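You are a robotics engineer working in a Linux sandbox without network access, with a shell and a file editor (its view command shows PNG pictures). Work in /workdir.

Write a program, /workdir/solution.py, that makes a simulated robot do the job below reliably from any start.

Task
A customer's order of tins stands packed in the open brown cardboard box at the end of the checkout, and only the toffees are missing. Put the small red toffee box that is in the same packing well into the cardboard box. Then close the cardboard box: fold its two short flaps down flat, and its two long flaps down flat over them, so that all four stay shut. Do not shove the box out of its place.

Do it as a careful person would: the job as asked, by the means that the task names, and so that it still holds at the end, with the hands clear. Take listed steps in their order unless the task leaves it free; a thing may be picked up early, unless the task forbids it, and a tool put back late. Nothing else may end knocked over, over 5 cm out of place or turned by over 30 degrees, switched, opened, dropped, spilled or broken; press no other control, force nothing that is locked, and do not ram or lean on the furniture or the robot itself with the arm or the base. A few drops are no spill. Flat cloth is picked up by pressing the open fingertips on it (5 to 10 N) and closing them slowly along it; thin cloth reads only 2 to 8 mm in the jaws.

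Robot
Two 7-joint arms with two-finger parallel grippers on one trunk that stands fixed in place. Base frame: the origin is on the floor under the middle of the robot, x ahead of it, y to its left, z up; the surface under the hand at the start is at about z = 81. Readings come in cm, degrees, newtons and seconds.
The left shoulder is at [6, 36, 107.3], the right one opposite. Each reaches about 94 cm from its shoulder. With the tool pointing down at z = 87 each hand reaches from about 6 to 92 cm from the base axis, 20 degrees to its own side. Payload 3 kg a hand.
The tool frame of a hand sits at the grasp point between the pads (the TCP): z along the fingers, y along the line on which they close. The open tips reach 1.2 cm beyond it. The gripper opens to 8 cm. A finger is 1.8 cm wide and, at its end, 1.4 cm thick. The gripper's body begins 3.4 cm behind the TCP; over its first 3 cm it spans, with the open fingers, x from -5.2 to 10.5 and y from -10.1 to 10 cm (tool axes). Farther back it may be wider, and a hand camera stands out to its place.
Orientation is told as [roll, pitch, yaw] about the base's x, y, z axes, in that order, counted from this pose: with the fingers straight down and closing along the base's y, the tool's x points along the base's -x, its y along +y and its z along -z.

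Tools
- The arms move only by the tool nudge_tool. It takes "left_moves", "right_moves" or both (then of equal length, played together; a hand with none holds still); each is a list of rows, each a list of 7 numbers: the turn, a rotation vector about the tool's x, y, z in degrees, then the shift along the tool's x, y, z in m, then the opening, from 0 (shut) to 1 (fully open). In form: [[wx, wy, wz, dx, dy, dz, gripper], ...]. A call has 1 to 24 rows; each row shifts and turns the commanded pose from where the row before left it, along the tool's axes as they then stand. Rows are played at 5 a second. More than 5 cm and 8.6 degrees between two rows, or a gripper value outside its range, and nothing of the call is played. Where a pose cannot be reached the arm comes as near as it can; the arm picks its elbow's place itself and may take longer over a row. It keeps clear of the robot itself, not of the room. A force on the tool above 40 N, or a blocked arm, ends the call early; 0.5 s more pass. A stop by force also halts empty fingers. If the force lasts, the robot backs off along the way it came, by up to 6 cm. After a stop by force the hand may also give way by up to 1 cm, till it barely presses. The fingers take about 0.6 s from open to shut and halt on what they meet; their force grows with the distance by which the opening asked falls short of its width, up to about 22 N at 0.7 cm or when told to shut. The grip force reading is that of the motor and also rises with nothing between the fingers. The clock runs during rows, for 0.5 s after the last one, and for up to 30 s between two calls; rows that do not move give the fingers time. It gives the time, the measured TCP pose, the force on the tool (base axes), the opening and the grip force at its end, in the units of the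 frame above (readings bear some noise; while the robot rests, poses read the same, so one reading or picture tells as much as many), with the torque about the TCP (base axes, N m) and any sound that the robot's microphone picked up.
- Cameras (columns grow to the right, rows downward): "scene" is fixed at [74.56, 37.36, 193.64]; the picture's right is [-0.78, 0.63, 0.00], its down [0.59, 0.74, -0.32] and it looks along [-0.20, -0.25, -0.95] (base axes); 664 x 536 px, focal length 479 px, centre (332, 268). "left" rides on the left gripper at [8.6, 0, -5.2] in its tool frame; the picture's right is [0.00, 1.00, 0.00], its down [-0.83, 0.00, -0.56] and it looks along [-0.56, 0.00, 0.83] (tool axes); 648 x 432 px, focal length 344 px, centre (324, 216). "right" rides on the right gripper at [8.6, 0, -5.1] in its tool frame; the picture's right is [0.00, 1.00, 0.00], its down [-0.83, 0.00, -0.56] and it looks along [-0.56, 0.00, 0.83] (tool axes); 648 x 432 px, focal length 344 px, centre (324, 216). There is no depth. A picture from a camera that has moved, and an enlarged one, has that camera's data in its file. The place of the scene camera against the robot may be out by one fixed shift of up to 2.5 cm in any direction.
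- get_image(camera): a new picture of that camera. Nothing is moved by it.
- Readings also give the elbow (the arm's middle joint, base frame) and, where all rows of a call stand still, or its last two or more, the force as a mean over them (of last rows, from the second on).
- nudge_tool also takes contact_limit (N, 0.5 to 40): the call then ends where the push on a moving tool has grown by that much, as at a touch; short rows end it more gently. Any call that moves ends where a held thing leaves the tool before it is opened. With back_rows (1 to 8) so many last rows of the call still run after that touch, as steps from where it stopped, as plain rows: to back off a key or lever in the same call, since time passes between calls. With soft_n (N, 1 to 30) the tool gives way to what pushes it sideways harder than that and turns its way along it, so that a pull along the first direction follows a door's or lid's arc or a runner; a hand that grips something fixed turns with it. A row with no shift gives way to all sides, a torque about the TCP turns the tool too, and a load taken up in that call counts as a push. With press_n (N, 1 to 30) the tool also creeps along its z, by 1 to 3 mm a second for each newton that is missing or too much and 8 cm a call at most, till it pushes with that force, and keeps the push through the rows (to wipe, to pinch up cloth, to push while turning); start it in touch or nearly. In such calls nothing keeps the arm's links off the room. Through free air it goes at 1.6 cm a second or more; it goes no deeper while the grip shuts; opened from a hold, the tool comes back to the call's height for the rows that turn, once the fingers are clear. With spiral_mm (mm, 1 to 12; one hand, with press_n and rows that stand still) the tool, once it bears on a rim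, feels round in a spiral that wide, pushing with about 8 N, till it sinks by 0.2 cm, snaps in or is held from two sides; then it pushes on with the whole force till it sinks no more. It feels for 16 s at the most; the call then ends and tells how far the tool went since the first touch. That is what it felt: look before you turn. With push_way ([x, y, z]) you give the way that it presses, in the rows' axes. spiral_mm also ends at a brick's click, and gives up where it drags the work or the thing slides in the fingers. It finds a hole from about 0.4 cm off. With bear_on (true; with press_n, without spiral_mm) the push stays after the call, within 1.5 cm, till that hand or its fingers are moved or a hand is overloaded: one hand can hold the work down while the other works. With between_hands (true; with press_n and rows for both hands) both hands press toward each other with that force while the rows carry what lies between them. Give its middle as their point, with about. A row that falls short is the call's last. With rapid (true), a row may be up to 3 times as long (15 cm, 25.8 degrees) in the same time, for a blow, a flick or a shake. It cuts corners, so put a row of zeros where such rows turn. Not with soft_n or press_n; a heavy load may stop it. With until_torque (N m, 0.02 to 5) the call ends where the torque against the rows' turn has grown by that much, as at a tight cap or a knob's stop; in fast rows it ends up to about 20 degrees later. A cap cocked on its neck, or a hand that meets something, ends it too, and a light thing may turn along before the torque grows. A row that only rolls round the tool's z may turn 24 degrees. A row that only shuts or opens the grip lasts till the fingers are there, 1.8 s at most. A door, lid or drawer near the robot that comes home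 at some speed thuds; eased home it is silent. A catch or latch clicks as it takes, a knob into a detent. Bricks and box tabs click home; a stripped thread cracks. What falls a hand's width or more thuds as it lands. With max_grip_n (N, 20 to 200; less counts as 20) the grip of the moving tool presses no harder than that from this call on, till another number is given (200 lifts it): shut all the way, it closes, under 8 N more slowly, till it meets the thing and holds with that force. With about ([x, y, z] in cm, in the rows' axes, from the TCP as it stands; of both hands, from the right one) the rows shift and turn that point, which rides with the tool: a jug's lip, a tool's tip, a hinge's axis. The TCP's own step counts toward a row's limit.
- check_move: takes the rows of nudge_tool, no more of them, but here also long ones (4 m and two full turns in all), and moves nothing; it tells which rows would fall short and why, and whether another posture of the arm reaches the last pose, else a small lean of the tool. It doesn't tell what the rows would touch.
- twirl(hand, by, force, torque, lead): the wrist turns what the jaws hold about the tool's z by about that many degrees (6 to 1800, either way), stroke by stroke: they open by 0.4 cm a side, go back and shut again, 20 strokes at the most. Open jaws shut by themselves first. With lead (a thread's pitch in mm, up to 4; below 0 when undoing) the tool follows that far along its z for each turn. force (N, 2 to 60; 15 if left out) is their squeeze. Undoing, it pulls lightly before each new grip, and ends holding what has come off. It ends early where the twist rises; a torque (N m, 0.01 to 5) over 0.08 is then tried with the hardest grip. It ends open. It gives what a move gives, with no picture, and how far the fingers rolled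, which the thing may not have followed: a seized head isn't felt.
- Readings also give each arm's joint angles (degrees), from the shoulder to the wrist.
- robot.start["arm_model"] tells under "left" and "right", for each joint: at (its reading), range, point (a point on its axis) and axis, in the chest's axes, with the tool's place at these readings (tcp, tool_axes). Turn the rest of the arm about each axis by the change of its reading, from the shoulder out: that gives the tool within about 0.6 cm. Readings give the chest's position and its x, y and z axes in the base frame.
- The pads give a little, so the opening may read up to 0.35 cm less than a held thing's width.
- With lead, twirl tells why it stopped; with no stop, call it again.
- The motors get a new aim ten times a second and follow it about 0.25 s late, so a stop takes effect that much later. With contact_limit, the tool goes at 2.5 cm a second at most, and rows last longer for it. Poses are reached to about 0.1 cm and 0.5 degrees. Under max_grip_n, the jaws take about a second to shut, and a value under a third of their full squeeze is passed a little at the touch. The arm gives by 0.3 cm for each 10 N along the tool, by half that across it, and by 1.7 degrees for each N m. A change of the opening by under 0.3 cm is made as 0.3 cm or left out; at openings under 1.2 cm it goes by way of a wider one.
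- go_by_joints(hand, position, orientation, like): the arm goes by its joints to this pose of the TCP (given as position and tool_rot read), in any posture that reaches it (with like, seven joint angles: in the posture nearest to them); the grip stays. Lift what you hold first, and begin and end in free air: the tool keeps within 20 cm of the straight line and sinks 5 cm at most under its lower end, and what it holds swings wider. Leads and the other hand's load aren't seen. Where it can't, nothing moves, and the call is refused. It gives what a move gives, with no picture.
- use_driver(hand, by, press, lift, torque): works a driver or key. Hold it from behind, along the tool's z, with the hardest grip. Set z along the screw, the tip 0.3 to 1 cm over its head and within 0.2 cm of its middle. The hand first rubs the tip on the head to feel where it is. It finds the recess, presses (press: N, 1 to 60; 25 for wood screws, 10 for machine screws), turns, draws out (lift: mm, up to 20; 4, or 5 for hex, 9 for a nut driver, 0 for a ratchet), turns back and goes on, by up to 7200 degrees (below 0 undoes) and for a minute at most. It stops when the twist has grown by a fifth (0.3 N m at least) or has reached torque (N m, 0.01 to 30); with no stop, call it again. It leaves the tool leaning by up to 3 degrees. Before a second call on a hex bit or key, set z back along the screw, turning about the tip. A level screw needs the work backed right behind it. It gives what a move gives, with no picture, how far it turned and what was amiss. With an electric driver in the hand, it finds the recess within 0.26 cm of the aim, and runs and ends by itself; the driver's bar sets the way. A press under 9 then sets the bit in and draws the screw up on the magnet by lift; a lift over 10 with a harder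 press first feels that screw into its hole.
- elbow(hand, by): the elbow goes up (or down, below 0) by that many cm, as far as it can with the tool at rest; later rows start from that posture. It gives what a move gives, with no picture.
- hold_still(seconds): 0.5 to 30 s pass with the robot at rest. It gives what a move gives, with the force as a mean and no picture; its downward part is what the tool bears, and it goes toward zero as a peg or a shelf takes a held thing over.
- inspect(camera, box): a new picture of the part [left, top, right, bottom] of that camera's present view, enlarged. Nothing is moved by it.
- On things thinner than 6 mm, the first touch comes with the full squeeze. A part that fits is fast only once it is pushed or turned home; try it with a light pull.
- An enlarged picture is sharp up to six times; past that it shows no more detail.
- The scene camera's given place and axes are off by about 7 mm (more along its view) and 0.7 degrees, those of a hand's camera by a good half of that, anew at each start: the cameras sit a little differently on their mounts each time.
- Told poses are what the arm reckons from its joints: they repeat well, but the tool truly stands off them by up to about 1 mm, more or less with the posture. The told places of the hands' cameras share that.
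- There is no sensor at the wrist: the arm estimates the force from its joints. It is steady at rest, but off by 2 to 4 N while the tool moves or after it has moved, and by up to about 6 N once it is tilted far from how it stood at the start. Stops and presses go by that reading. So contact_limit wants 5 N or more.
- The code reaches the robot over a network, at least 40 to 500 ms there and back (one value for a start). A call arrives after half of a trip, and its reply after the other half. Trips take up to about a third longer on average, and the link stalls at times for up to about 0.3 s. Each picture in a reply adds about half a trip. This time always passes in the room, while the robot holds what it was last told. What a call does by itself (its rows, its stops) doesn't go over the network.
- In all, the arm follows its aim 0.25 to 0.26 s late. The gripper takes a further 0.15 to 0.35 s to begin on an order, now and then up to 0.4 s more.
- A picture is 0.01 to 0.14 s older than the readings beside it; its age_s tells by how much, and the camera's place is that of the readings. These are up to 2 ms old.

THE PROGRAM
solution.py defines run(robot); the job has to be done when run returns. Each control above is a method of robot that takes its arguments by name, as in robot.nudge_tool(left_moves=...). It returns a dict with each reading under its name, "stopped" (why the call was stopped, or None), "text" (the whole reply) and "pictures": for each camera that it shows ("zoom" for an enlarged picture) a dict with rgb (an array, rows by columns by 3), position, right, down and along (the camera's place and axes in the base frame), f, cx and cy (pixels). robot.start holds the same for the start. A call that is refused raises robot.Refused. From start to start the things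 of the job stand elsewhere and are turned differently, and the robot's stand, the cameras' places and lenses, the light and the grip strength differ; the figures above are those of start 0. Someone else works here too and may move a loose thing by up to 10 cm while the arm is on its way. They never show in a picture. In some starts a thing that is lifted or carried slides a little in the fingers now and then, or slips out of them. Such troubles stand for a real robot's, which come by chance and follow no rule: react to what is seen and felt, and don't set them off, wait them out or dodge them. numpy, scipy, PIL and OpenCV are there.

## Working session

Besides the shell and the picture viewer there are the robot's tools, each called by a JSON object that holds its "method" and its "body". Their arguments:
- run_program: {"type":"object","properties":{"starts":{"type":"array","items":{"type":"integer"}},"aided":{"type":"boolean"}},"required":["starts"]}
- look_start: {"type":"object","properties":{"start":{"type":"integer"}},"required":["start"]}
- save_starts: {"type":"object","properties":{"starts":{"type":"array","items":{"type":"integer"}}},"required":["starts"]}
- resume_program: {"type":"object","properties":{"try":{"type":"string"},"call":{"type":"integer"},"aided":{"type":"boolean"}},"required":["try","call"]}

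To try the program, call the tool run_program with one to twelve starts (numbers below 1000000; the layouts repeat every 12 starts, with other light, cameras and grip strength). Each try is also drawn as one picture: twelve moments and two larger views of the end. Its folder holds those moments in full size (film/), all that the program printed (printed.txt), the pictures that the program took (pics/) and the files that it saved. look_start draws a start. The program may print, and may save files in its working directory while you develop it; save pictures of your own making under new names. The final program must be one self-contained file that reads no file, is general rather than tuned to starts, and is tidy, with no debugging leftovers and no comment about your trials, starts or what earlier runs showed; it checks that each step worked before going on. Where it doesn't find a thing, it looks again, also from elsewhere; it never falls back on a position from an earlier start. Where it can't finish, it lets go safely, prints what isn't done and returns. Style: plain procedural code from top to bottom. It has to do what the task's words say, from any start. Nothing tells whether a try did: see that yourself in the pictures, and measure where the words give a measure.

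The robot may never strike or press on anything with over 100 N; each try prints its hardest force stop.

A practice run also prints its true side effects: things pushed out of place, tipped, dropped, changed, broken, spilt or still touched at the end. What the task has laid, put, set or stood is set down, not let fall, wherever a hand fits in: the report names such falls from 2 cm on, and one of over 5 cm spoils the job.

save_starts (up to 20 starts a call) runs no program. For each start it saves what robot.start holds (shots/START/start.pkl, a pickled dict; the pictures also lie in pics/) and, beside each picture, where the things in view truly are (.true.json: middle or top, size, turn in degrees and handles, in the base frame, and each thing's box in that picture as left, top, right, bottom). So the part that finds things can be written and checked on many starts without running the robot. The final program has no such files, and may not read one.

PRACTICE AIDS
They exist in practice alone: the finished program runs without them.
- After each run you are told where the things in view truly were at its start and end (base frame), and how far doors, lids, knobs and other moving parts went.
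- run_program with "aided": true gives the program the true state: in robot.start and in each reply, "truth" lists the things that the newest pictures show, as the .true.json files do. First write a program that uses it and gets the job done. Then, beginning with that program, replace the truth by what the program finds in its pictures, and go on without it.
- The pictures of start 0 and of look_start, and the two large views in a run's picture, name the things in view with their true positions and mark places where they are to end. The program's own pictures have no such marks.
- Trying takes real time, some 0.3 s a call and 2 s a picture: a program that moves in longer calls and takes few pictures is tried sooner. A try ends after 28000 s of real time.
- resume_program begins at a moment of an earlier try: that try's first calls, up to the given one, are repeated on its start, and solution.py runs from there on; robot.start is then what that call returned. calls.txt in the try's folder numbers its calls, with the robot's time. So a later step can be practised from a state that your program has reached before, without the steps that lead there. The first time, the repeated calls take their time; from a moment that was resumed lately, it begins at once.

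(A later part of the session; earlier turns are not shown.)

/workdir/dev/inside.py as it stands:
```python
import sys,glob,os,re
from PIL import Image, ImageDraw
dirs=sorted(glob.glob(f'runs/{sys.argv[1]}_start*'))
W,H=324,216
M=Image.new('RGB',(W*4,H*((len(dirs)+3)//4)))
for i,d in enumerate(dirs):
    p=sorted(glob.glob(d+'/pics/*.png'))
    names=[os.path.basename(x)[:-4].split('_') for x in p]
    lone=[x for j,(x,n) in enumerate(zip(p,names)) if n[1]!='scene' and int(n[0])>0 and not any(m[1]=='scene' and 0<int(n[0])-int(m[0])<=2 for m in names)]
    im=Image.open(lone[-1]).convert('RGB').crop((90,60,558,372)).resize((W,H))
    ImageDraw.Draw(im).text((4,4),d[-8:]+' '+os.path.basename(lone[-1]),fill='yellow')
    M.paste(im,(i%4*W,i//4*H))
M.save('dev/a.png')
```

View /workdir/dev/a.png

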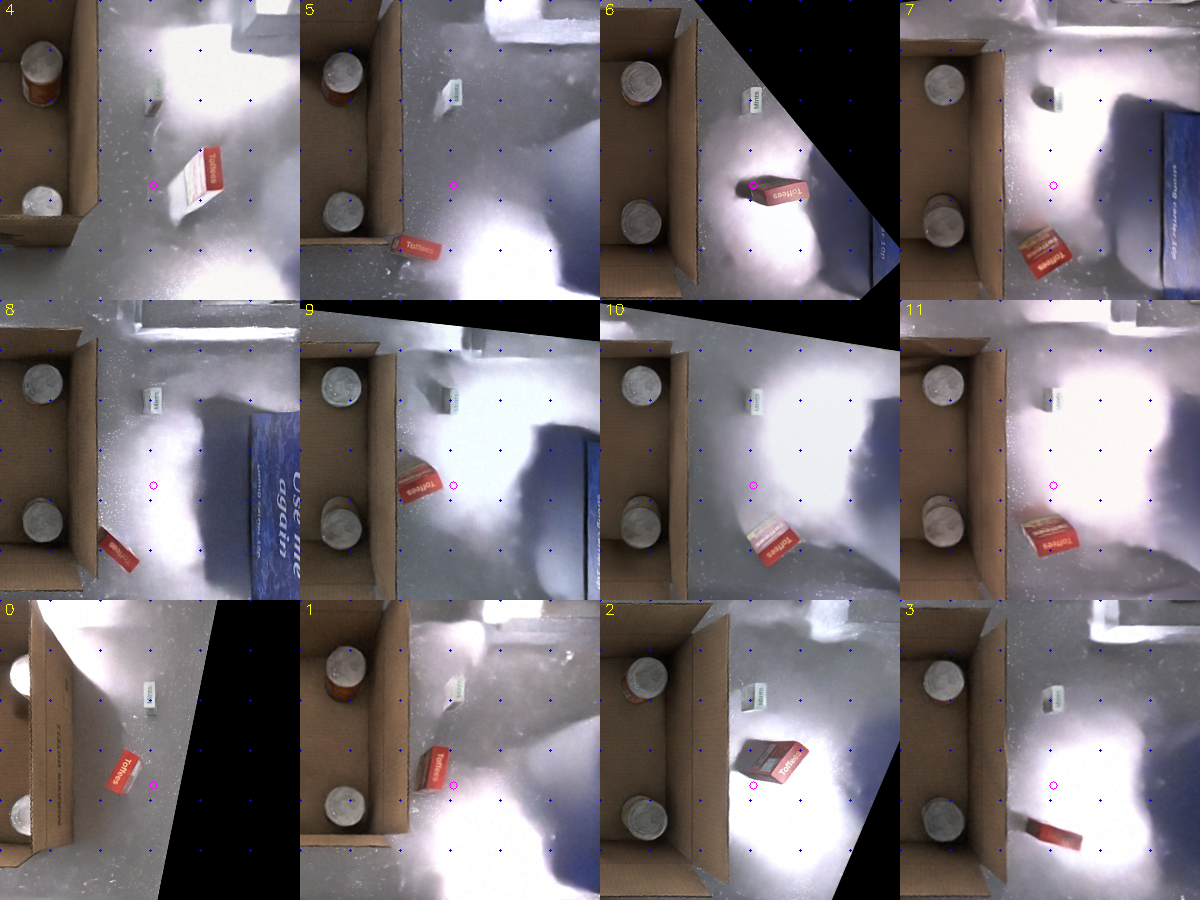

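{"method": "run_program", "body": {"starts": [48120,48121,48122,48123,48124,48125,48126,48127,48128,48129,48130,48131]}}

```text
start 48120: the program ran to its end; ended at 233 s after 87 calls; force stops 0; side effects: none; picture: runs/040_start48120/film.png
truly, at the start (base frame, cm): toffee box middle [62.0, 2.0, 87.0], turned 153.0 degrees; cardboard box middle [66.1, 27.3, 92.3], turned 2.0 degrees; sixth cardboard box right flap middle [85.4, 28.0, 110.6], turned to 5.0 degrees (shut -90.0, open 60.0); sixth cardboard box left flap middle [46.6, 26.6, 110.5], turned to 7.0 degrees (shut -90.0, open 60.0); sixth cardboard box front flap middle [66.7, 12.9, 111.0], turned to 6.0 degrees (shut -90.0, open 60.0); sixth cardboard box back flap middle [65.6, 41.5, 111.0], turned to 4.0 degrees (shut -90.0, open 60.0)
truly, at the end (base frame, cm): cardboard box middle [66.1, 27.3, 92.3], turned 2.0 degrees; sixth cardboard box right flap middle [78.0, 27.8, 103.7], turned to -90.0 degrees (shut -90.0, open 60.0); sixth cardboard box left flap middle [54.3, 26.9, 103.7], turned to -90.0 degrees (shut -90.0, open 60.0); sixth cardboard box front flap middle [66.4, 20.4, 104.2], turned to -90.0 degrees (shut -90.0, open 60.0); sixth cardboard box back flap middle [65.9, 34.2, 104.2], turned to -90.0 degrees (shut -90.0, open 60.0)
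truly, parts that move: sixth cardboard box right flap turns from -90 (shut) to 60 (open) degrees: 5 at the start, -90 to 5 on the way, -90 at the end; sixth cardboard box left flap turns from -90 (shut) to 60 (open) degrees: 7 at the start, -90 to 7 on the way, -90 at the end; sixth cardboard box front flap turns from -90 (shut) to 60 (open) degrees: 6 at the start, -90 to 6.1 on the way, -90 at the end; sixth cardboard box back flap turns from -90 (shut) to 60 (open) degrees: 4 at the start, -90 to 4.1 on the way, -90 at the end
The left hand has missed or lost the toffee box.
The left hand has missed or lost the toffee box.
The toffee box is packed and the carton is shut.

start 48121: the program ran to its end; ended at 235 s after 80 calls; force stops 0; side effects: none; picture: runs/040_start48121/film.png
truly, at the start (base frame, cm): toffee box middle [59.4, -15.5, 87.0], turned 165.0 degrees; cardboard box middle [67.4, 9.1, 92.3], turned -5.0 degrees; sixth cardboard box right flap middle [86.6, 7.4, 110.6], turned to 5.0 degrees (shut -90.0, open 60.0); sixth cardboard box left flap middle [47.9, 10.9, 110.5], turned to 7.0 degrees (shut -90.0, open 60.0); sixth cardboard box front flap middle [66.1, -5.2, 111.0], turned to 6.0 degrees (shut -90.0, open 60.0); sixth cardboard box back flap middle [68.7, 23.2, 111.0], turned to 4.0 degrees (shut -90.0, open 60.0)
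truly, at the end (base frame, cm): cardboard box middle [67.4, 9.1, 92.3], turned -5.0 degrees; sixth cardboard box right flap middle [79.2, 8.1, 103.7], turned to -90.0 degrees (shut -90.0, open 60.0); sixth cardboard box left flap middle [55.6, 10.2, 103.7], turned to -90.0 degrees (shut -90.0, open 60.0); sixth cardboard box front flap middle [66.8, 2.3, 104.2], turned to -90.0 degrees (shut -90.0, open 60.0); sixth cardboard box back flap middle [68.0, 16.0, 104.2], turned to -90.0 degrees (shut -90.0, open 60.0)
truly, parts that move: sixth cardboard box right flap turns from -90 (shut) to 60 (open) degrees: 5 at the start, -90 to 5 on the way, -90 at the end; sixth cardboard box left flap turns from -90 (shut) to 60 (open) degrees: 7 at the start, -90 to 37.2 on the way, -90 at the end; sixth cardboard box front flap turns from -90 (shut) to 60 (open) degrees: 6 at the start, -90 to 6.1 on the way, -90 at the end; sixth cardboard box back flap turns from -90 (shut) to 60 (open) degrees: 4 at the start, -90 to 4.1 on the way, -90 at the end
The toffee box is packed and the carton is shut.

start 48122: the program ran to its end; ended at 209 s after 77 calls; force stops 0; side effects: none; picture: runs/040_start48122/film.png
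truly, at the start (base frame, cm): toffee box middle [60.1, -19.3, 87.0], turned -44.0 degrees; cardboard box middle [65.7, 14.3, 92.3], turned -5.0 degrees; sixth cardboard box right flap middle [84.9, 12.6, 110.6], turned to 5.0 degrees (shut -90.0, open 60.0); sixth cardboard box left flap middle [46.2, 16.1, 110.5], turned to 7.0 degrees (shut -90.0, open 60.0); sixth cardboard box front flap middle [64.4, 0.0, 111.0], turned to 6.0 degrees (shut -90.0, open 60.0); sixth cardboard box back flap middle [67.0, 28.5, 111.0], turned to 4.0 degrees (shut -90.0, open 60.0)
truly, at the end (base frame, cm): toffee box middle [66.2, 14.4, 87.6], turned -155.0 degrees; cardboard box middle [65.7, 14.3, 92.3], turned -5.0 degrees; sixth cardboard box right flap middle [77.5, 13.3, 103.7], turned to -90.0 degrees (shut -90.0, open 60.0); sixth cardboard box left flap middle [53.9, 15.4, 103.7], turned to -90.0 degrees (shut -90.0, open 60.0); sixth cardboard box front flap middle [65.0, 7.5, 104.2], turned to -90.0 degrees (shut -90.0, open 60.0); sixth cardboard box back flap middle [66.3, 21.2, 104.2], turned to -90.0 degrees (shut -90.0, open 60.0)
truly, parts that move: sixth cardboard box right flap turns from -90 (shut) to 60 (open) degrees: 5 at the start, -90 to 5 on the way, -90 at the end; sixth cardboard box left flap turns from -90 (shut) to 60 (open) degrees: 7 at the start, -90 to 7 on the way, -90 at the end; sixth cardboard box front flap turns from -90 (shut) to 60 (open) degrees: 6 at the start, -90 to 6.1 on the way, -90 at the end; sixth cardboard box back flap turns from -90 (shut) to 60 (open) degrees: 4 at the start, -90 to 4.1 on the way, -90 at the end
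The toffee box is packed and the carton is shut.

start 48123: the program ran to its end; ended at 232 s after 75 calls; force stops 0; side effects: none; picture: runs/040_start48123/film.png
truly, at the start (base frame, cm): toffee box middle [54.3, -14.0, 87.0], turned -101.0 degrees; cardboard box middle [67.6, 16.7, 92.3], turned 5.0 degrees; sixth cardboard box right flap middle [86.8, 18.4, 110.6], turned to 5.0 degrees (shut -90.0, open 60.0); sixth cardboard box left flap middle [48.1, 15.0, 110.5], turned to 7.0 degrees (shut -90.0, open 60.0); sixth cardboard box front flap middle [68.8, 2.4, 111.0], turned to 6.0 degrees (shut -90.0, open 60.0); sixth cardboard box back flap middle [66.4, 30.8, 111.0], turned to 4.0 degrees (shut -90.0, open 60.0)
truly, at the end (base frame, cm): cardboard box middle [67.6, 16.7, 92.3], turned 5.0 degrees; sixth cardboard box right flap middle [79.4, 17.7, 103.7], turned to -90.0 degrees (shut -90.0, open 60.0); sixth cardboard box left flap middle [55.8, 15.7, 103.7], turned to -90.0 degrees (shut -90.0, open 60.0); sixth cardboard box front flap middle [68.2, 9.8, 104.2], turned to -90.0 degrees (shut -90.0, open 60.0); sixth cardboard box back flap middle [67.0, 23.6, 104.2], turned to -90.0 degrees (shut -90.0, open 60.0)
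truly, parts that move: sixth cardboard box right flap turns from -90 (shut) to 60 (open) degrees: 5 at the start, -90 to 5 on the way, -90 at the end; sixth cardboard box left flap turns from -90 (shut) to 60 (open) degrees: 7 at the start, -90 to 7 on the way, -90 at the end; sixth cardboard box front flap turns from -90 (shut) to 60 (open) degrees: 6 at the start, -90 to 6.1 on the way, -90 at the end; sixth cardboard box back flap turns from -90 (shut) to 60 (open) degrees: 4 at the start, -90 to 4.1 on the way, -90 at the end
The toffee box is packed and the carton is shut.

start 48124: the program ran to its end; ended at 231 s after 79 calls; force stops 0; side effects: none; picture: runs/040_start48124/film.png
truly, at the start (base frame, cm): toffee box middle [61.4, -20.3, 87.0], turned -179.0 degrees; cardboard box middle [70.9, 18.1, 92.3], turned -4.0 degrees; sixth cardboard box right flap middle [90.1, 16.6, 110.6], turned to 5.0 degrees (shut -90.0, open 60.0); sixth cardboard box left flap middle [51.4, 19.5, 110.5], turned to 7.0 degrees (shut -90.0, open 60.0); sixth cardboard box front flap middle [69.8, 3.7, 111.0], turned to 6.0 degrees (shut -90.0, open 60.0); sixth cardboard box back flap middle [71.9, 32.2, 111.0], turned to 4.0 degrees (shut -90.0, open 60.0)
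truly, at the end (base frame, cm): toffee box middle [73.6, 18.0, 87.6], turned 146.0 degrees; cardboard box middle [70.9, 18.1, 92.3], turned -4.0 degrees; sixth cardboard box right flap middle [82.7, 17.2, 103.7], turned to -90.0 degrees (shut -90.0, open 60.0); sixth cardboard box left flap middle [59.1, 18.9, 103.7], turned to -90.0 degrees (shut -90.0, open 60.0); sixth cardboard box front flap middle [70.4, 11.2, 104.2], turned to -90.0 degrees (shut -90.0, open 60.0); sixth cardboard box back flap middle [71.4, 25.0, 104.2], turned to -90.0 degrees (shut -90.0, open 60.0)
truly, parts that move: sixth cardboard box right flap turns from -90 (shut) to 60 (open) degrees: 5 at the start, -90 to 5 on the way, -90 at the end; sixth cardboard box left flap turns from -90 (shut) to 60 (open) degrees: 7 at the start, -90 to 38.1 on the way, -90 at the end; sixth cardboard box front flap turns from -90 (shut) to 60 (open) degrees: 6 at the start, -90 to 6.1 on the way, -90 at the end; sixth cardboard box back flap turns from -90 (shut) to 60 (open) degrees: 4 at the start, -90 to 4.1 on the way, -90 at the end
The toffee box is packed and the carton is shut.

start 48125: the program ran to its end; ended at 258 s after 81 calls; force stops 0; side effects: none; picture: runs/040_start48125/film.png
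truly, at the start (base frame, cm): toffee box middle [48.0, -13.0, 87.0], turned -112.0 degrees; cardboard box middle [70.4, 6.6, 92.3], turned -7.0 degrees; sixth cardboard box right flap middle [89.5, 4.4, 110.6], turned to 5.0 degrees (shut -90.0, open 60.0); sixth cardboard box left flap middle [51.0, 8.9, 110.5], turned to 7.0 degrees (shut -90.0, open 60.0); sixth cardboard box front flap middle [68.7, -7.7, 111.0], turned to 6.0 degrees (shut -90.0, open 60.0); sixth cardboard box back flap middle [72.0, 20.7, 111.0], turned to 4.0 degrees (shut -90.0, open 60.0)
truly, at the end (base frame, cm): cardboard box middle [70.4, 6.6, 92.3], turned -7.0 degrees; sixth cardboard box right flap middle [82.2, 5.2, 103.7], turned to -90.0 degrees (shut -90.0, open 60.0); sixth cardboard box left flap middle [58.6, 8.0, 103.7], turned to -90.0 degrees (shut -90.0, open 60.0); sixth cardboard box front flap middle [69.6, -0.2, 104.2], turned to -90.0 degrees (shut -90.0, open 60.0); sixth cardboard box back flap middle [71.2, 13.5, 104.2], turned to -90.0 degrees (shut -90.0, open 60.0)
truly, parts that move: sixth cardboard box right flap turns from -90 (shut) to 60 (open) degrees: 5 at the start, -90 to 5 on the way, -90 at the end; sixth cardboard box left flap turns from -90 (shut) to 60 (open) degrees: 7 at the start, -90 to 35.4 on the way, -90 at the end; sixth cardboard box front flap turns from -90 (shut) to 60 (open) degrees: 6 at the start, -90 to 6.1 on the way, -90 at the end; sixth cardboard box back flap turns from -90 (shut) to 60 (open) degrees: 4 at the start, -90 to 4.1 on the way, -90 at the end
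The toffee box is packed and the carton is shut.

start 48126: the program ran to its end; ended at 226 s after 77 calls; force stops 0; side effects: none; picture: runs/040_start48126/film.png
truly, at the start (base frame, cm): toffee box middle [55.5, -32.9, 87.0], turned 102.0 degrees; cardboard box middle [64.0, 1.6, 92.3], turned -1.0 degrees; sixth cardboard box right flap middle [83.3, 1.2, 110.6], turned to 5.0 degrees (shut -90.0, open 60.0); sixth cardboard box left flap middle [44.5, 2.1, 110.5], turned to 7.0 degrees (shut -90.0, open 60.0); sixth cardboard box front flap middle [63.6, -12.8, 111.0], turned to 6.0 degrees (shut -90.0, open 60.0); sixth cardboard box back flap middle [64.3, 15.8, 111.0], turned to 4.0 degrees (shut -90.0, open 60.0)
truly, at the end (base frame, cm): cardboard box middle [64.0, 1.6, 92.3], turned -1.0 degrees; sixth cardboard box right flap middle [75.8, 1.3, 103.7], turned to -90.0 degrees (shut -90.0, open 60.0); sixth cardboard box left flap middle [52.1, 1.9, 103.7], turned to -90.0 degrees (shut -90.0, open 60.0); sixth cardboard box front flap middle [63.8, -5.3, 104.2], turned to -90.0 degrees (shut -90.0, open 60.0); sixth cardboard box back flap middle [64.2, 8.5, 104.2], turned to -90.0 degrees (shut -90.0, open 60.0)
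truly, parts that move: sixth cardboard box right flap turns from -90 (shut) to 60 (open) degrees: 5 at the start, -90 to 5 on the way, -90 at the end; sixth cardboard box left flap turns from -90 (shut) to 60 (open) degrees: 7 at the start, -90 to 37.5 on the way, -90 at the end; sixth cardboard box front flap turns from -90 (shut) to 60 (open) degrees: 6 at the start, -90 to 6.1 on the way, -90 at the end; sixth cardboard box back flap turns from -90 (shut) to 60 (open) degrees: 4 at the start, -90 to 4.1 on the way, -90 at the end
The toffee box is packed and the carton is shut.

start 48127: the program ran to its end; ended at 261 s after 77 calls; force stops 0; side effects: none; picture: runs/040_start48127/film.png
truly, at the start (base frame, cm): toffee box middle [43.3, -30.5, 87.0], turned 120.0 degrees; cardboard box middle [64.3, -4.4, 92.3], turned -4.0 degrees; sixth cardboard box right flap middle [83.6, -5.8, 110.6], turned to 5.0 degrees (shut -90.0, open 60.0); sixth cardboard box left flap middle [44.8, -3.0, 110.5], turned to 7.0 degrees (shut -90.0, open 60.0); sixth cardboard box front flap middle [63.3, -18.8, 111.0], turned to 6.0 degrees (shut -90.0, open 60.0); sixth cardboard box back flap middle [65.3, 9.7, 111.0], turned to 4.0 degrees (shut -90.0, open 60.0)
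truly, at the end (base frame, cm): toffee box middle [64.6, -3.7, 87.6], turned -4.0 degrees; cardboard box middle [64.3, -4.4, 92.3], turned -4.0 degrees; sixth cardboard box right flap middle [76.1, -5.2, 103.7], turned to -90.0 degrees (shut -90.0, open 60.0); sixth cardboard box left flap middle [52.5, -3.6, 103.7], turned to -90.0 degrees (shut -90.0, open 60.0); sixth cardboard box front flap middle [63.8, -11.3, 104.2], turned to -90.0 degrees (shut -90.0, open 60.0); sixth cardboard box back flap middle [64.8, 2.5, 104.2], turned to -90.0 degrees (shut -90.0, open 60.0)
truly, parts that move: sixth cardboard box right flap turns from -90 (shut) to 60 (open) degrees: 5 at the start, -90 to 5 on the way, -90 at the end; sixth cardboard box left flap turns from -90 (shut) to 60 (open) degrees: 7 at the start, -90 to 36.4 on the way, -90 at the end; sixth cardboard box front flap turns from -90 (shut) to 60 (open) degrees: 6 at the start, -90 to 6.1 on the way, -90 at the end; sixth cardboard box back flap turns from -90 (shut) to 60 (open) degrees: 4 at the start, -90 to 4.1 on the way, -90 at the end
The toffee box is packed and the carton is shut.

start 48128: the program ran to its end; ended at 232 s after 77 calls; force stops 0; side effects: none; picture: runs/040_start48128/film.png
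truly, at the start (base frame, cm): toffee box middle [42.5, -30.1, 87.0], turned 41.0 degrees; cardboard box middle [63.7, -10.2, 92.3], turned -7.0 degrees; sixth cardboard box right flap middle [82.8, -12.5, 110.6], turned to 5.0 degrees (shut -90.0, open 60.0); sixth cardboard box left flap middle [44.3, -7.9, 110.5], turned to 7.0 degrees (shut -90.0, open 60.0); sixth cardboard box front flap middle [62.0, -24.5, 111.0], turned to 6.0 degrees (shut -90.0, open 60.0); sixth cardboard box back flap middle [65.4, 3.9, 111.0], turned to 4.0 degrees (shut -90.0, open 60.0); folded carrier middle [46.3, -59.1, 108.9], turned -7.0 degrees
truly, at the end (base frame, cm): cardboard box middle [63.7, -10.2, 92.3], turned -7.0 degrees; sixth cardboard box right flap middle [75.5, -11.6, 103.7], turned to -90.0 degrees (shut -90.0, open 60.0); sixth cardboard box left flap middle [51.9, -8.8, 103.7], turned to -90.0 degrees (shut -90.0, open 60.0); sixth cardboard box front flap middle [62.9, -17.0, 104.2], turned to -90.0 degrees (shut -90.0, open 60.0); sixth cardboard box back flap middle [64.5, -3.3, 104.2], turned to -90.0 degrees (shut -90.0, open 60.0)
truly, parts that move: sixth cardboard box right flap turns from -90 (shut) to 60 (open) degrees: 5 at the start, -90 to 5 on the way, -90 at the end; sixth cardboard box left flap turns from -90 (shut) to 60 (open) degrees: 7 at the start, -90 to 38.2 on the way, -90 at the end; sixth cardboard box front flap turns from -90 (shut) to 60 (open) degrees: 6 at the start, -90 to 6.1 on the way, -90 at the end; sixth cardboard box back flap turns from -90 (shut) to 60 (open) degrees: 4 at the start, -90 to 4.1 on the way, -90 at the end
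The toffee box is packed and the carton is shut.

start 48129: the program ran to its end; ended at 264 s after 90 calls; force stops 0; side effects: none; picture: runs/040_start48129/film.png
truly, at the start (base frame, cm): toffee box middle [65.7, -21.2, 87.0], turned 109.0 degrees; cardboard box middle [72.7, 1.0, 92.3], turned -4.0 degrees; sixth cardboard box right flap middle [92.0, -0.3, 110.6], turned to 5.0 degrees (shut -90.0, open 60.0); sixth cardboard box left flap middle [53.2, 2.3, 110.5], turned to 7.0 degrees (shut -90.0, open 60.0); sixth cardboard box front flap middle [71.7, -13.4, 111.0], turned to 6.0 degrees (shut -90.0, open 60.0); sixth cardboard box back flap middle [73.7, 15.1, 111.0], turned to 4.0 degrees (shut -90.0, open 60.0)
truly, at the end (base frame, cm): toffee box middle [72.9, 0.6, 87.6], turned -3.0 degrees; cardboard box middle [72.7, 1.0, 92.3], turned -4.0 degrees; sixth cardboard box right flap middle [84.5, 0.2, 103.7], turned to -90.0 degrees (shut -90.0, open 60.0); sixth cardboard box left flap middle [60.9, 1.8, 103.7], turned to -90.0 degrees (shut -90.0, open 60.0); sixth cardboard box front flap middle [72.3, -5.9, 104.2], turned to -90.0 degrees (shut -90.0, open 60.0); sixth cardboard box back flap middle [73.2, 7.9, 104.2], turned to -90.0 degrees (shut -90.0, open 60.0)
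truly, parts that move: sixth cardboard box right flap turns from -90 (shut) to 60 (open) degrees: 5 at the start, -90 to 5 on the way, -90 at the end; sixth cardboard box left flap turns from -90 (shut) to 60 (open) degrees: 7 at the start, -90 to 54 on the way, -90 at the end; sixth cardboard box front flap turns from -90 (shut) to 60 (open) degrees: 6 at the start, -90 to 37.8 on the way, -90 at the end; sixth cardboard box back flap turns from -90 (shut) to 60 (open) degrees: 4 at the start, -90 to 4.1 on the way, -90 at the end; lane eight printer lid turns from 0 (shut) to 105 (open) degrees: -0 at the start, -0 to -0 on the way, -0 at the end
The toffee box is packed and the carton is shut.

start 48130: the program ran to its end; ended at 233 s after 80 calls; force stops 0; side effects: none; picture: runs/040_start48130/film.png
truly, at the start (base frame, cm): toffee box middle [50.6, -16.0, 87.0], turned 128.0 degrees; cardboard box middle [68.6, 16.6, 92.3], turned -3.0 degrees; sixth cardboard box right flap middle [87.9, 15.6, 110.6], turned to 5.0 degrees (shut -90.0, open 60.0); sixth cardboard box left flap middle [49.1, 17.6, 110.5], turned to 7.0 degrees (shut -90.0, open 60.0); sixth cardboard box front flap middle [67.9, 2.2, 111.0], turned to 6.0 degrees (shut -90.0, open 60.0); sixth cardboard box back flap middle [69.3, 30.8, 111.0], turned to 4.0 degrees (shut -90.0, open 60.0)
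truly, at the end (base frame, cm): toffee box middle [71.6, 16.8, 87.6], turned 147.0 degrees; cardboard box middle [68.6, 16.6, 92.3], turned -3.0 degrees; sixth cardboard box right flap middle [80.4, 16.0, 103.7], turned to -90.0 degrees (shut -90.0, open 60.0); sixth cardboard box left flap middle [56.8, 17.2, 103.7], turned to -90.0 degrees (shut -90.0, open 60.0); sixth cardboard box front flap middle [68.3, 9.7, 104.2], turned to -90.0 degrees (shut -90.0, open 60.0); sixth cardboard box back flap middle [68.9, 23.5, 104.2], turned to -90.0 degrees (shut -90.0, open 60.0)
truly, parts that move: sixth cardboard box right flap turns from -90 (shut) to 60 (open) degrees: 5 at the start, -90 to 5 on the way, -90 at the end; sixth cardboard box left flap turns from -90 (shut) to 60 (open) degrees: 7 at the start, -90 to 37.1 on the way, -90 at the end; sixth cardboard box front flap turns from -90 (shut) to 60 (open) degrees: 6 at the start, -90 to 6.1 on the way, -90 at the end; sixth cardboard box back flap turns from -90 (shut) to 60 (open) degrees: 4 at the start, -90 to 4.1 on the way, -90 at the end
The toffee box is packed and the carton is shut.

start 48131: the program ran to its end; ended at 201 s after 71 calls; force stops 0; side effects: none; picture: runs/040_start48131/film.png
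truly, at the start (base frame, cm): toffee box middle [53.6, -6.8, 87.0], turned 109.0 degrees; cardboard box middle [67.5, 23.0, 92.3], turned 4.0 degrees; sixth cardboard box right flap middle [86.7, 24.3, 110.6], turned to 5.0 degrees (shut -90.0, open 60.0); sixth cardboard box left flap middle [48.0, 21.6, 110.5], turned to 7.0 degrees (shut -90.0, open 60.0); sixth cardboard box front flap middle [68.4, 8.6, 111.0], turned to 6.0 degrees (shut -90.0, open 60.0); sixth cardboard box back flap middle [66.5, 37.1, 111.0], turned to 4.0 degrees (shut -90.0, open 60.0); bean tin middle [54.0, 30.1, 87.1], turned 4.0 degrees
truly, at the end (base frame, cm): toffee box middle [67.5, 22.6, 87.6], turned -147.0 degrees; cardboard box middle [67.5, 23.0, 92.3], turned 4.0 degrees; sixth cardboard box right flap middle [79.3, 23.8, 103.7], turned to -90.0 degrees (shut -90.0, open 60.0); sixth cardboard box left flap middle [55.6, 22.2, 103.7], turned to -90.0 degrees (shut -90.0, open 60.0); sixth cardboard box front flap middle [67.9, 16.1, 104.2], turned to -90.0 degrees (shut -90.0, open 60.0); sixth cardboard box back flap middle [67.0, 29.8, 104.2], turned to -90.0 degrees (shut -90.0, open 60.0)
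truly, parts that move: sixth cardboard box right flap turns from -90 (shut) to 60 (open) degrees: 5 at the start, -90 to 5 on the way, -90 at the end; sixth cardboard box left flap turns from -90 (shut) to 60 (open) degrees: 7 at the start, -90 to 7 on the way, -90 at the end; sixth cardboard box front flap turns from -90 (shut) to 60 (open) degrees: 6 at the start, -90 to 6.1 on the way, -90 at the end; sixth cardboard box back flap turns from -90 (shut) to 60 (open) degrees: 4 at the start, -90 to 4.1 on the way, -90 at the end
The toffee box is packed and the carton is shut.
```

```bash
cd /workdir && python dev/inside.py 040; awk 'NR>8 && NR<50{printf "%s:%s:%s ", $1,$2,substr($4,1,2)} END{print ""}' runs/040_start48120/calls.txt; grep -c 'missed or lost' runs/0{38,39,40}_*/printed.txt | grep -v ':0'; cmp solution.py runs/040_start48131/solution.py && cmp solution.py runs/038_start200/solution.py && echo same; cp solution.py dev/good_v4.py; grep -nE 'DEV|truth|pickle|open\(|sleep|trial|start [0-9]' solution.py; python -m pyflakes solution.py 2>&1 | head; python - <<'E'
import ast,re
s=open('/workdir/solution.py').read()
t=ast.parse(s)
names=[n.name for n in t.body if isinstance(n,(ast.FunctionDef,ast.ClassDef))]+[x.id for n in t.body if isinstance(n,ast.Assign) for tt in n.targets for x in ast.walk(tt) if isinstance(x,ast.Name)]
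print('unused:',[n for n in names if len(re.findall(r'\b'+n+r'\b',s))<2], 'max line',max(map(len,s.splitlines())))
E
```

```text
9:15.4:go 10:28.3:nu 11:28.3:ge 12:33.5:nu 13:35.5:nu 14:38.7:nu 15:40.5:nu 16:42.2:nu 17:46.1:nu 18:48.7:nu 19:51.6:go 20:51.6:ge 21:51.8:ge 22:52.0:ge 23:55.5:go 24:55.6:ge 25:58.2:go 26:63.0:go 27:75.8:nu 28:75.9:ge 29:80.3:nu 30:82.3:nu 31:85.3:nu 32:87.8:nu 33:92.6:nu 34:95.3:go 35:96.7:go 36:99.9:nu 37:101.6:nu 38:104.2:go 39:104.3:ge 40:104.5:ge 41:104.7:ge 42:107.0:nu 43:110.3:go 44:110.4:ge 45:113.4:go 46:115.7:go 47:130.1:nu 48:133.6:nu 49:136.2:nu 
runs/038_start203/printed.txt:1
runs/038_start204/printed.txt:2
runs/038_start207/printed.txt:2
runs/038_start209/printed.txt:2
runs/039_start3014/printed.txt:1
runs/039_start3017/printed.txt:2
runs/039_start3019/printed.txt:1
runs/039_start3021/printed.txt:1
runs/040_start48120/printed.txt:2
same
python3.13: No module named pyflakes
unused: ['run', 'ON_EDGE'] max line 120
```

View /workdir/dev/a.png

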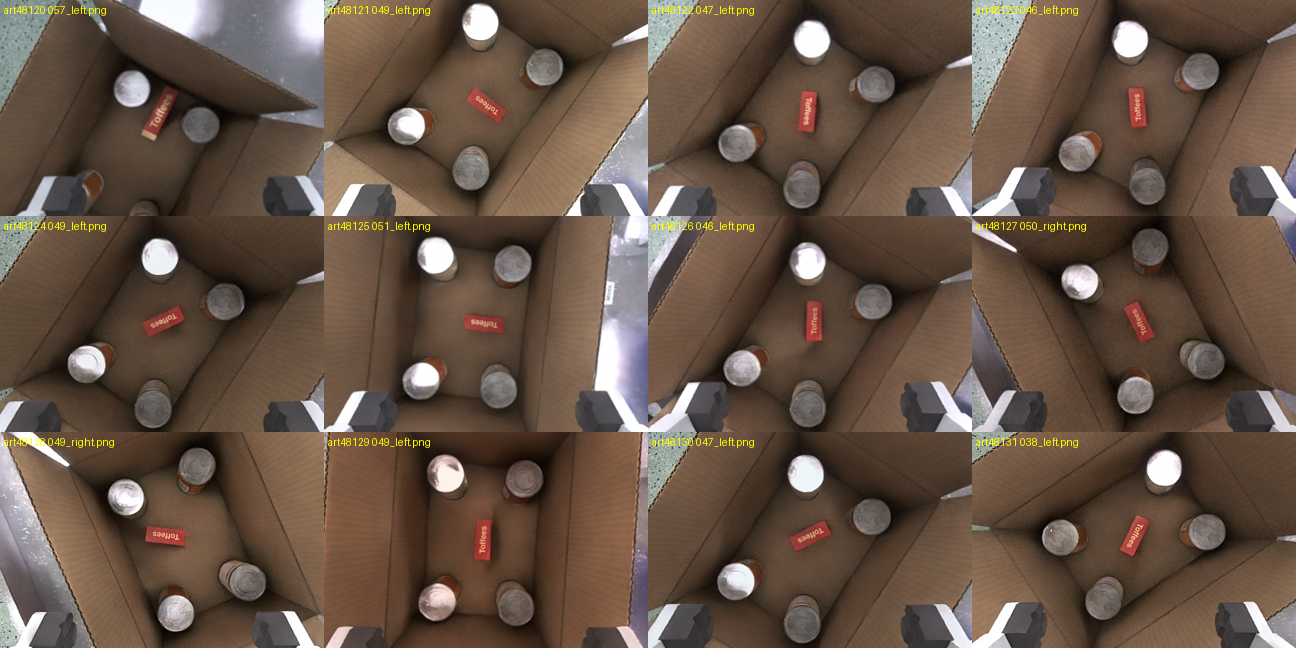

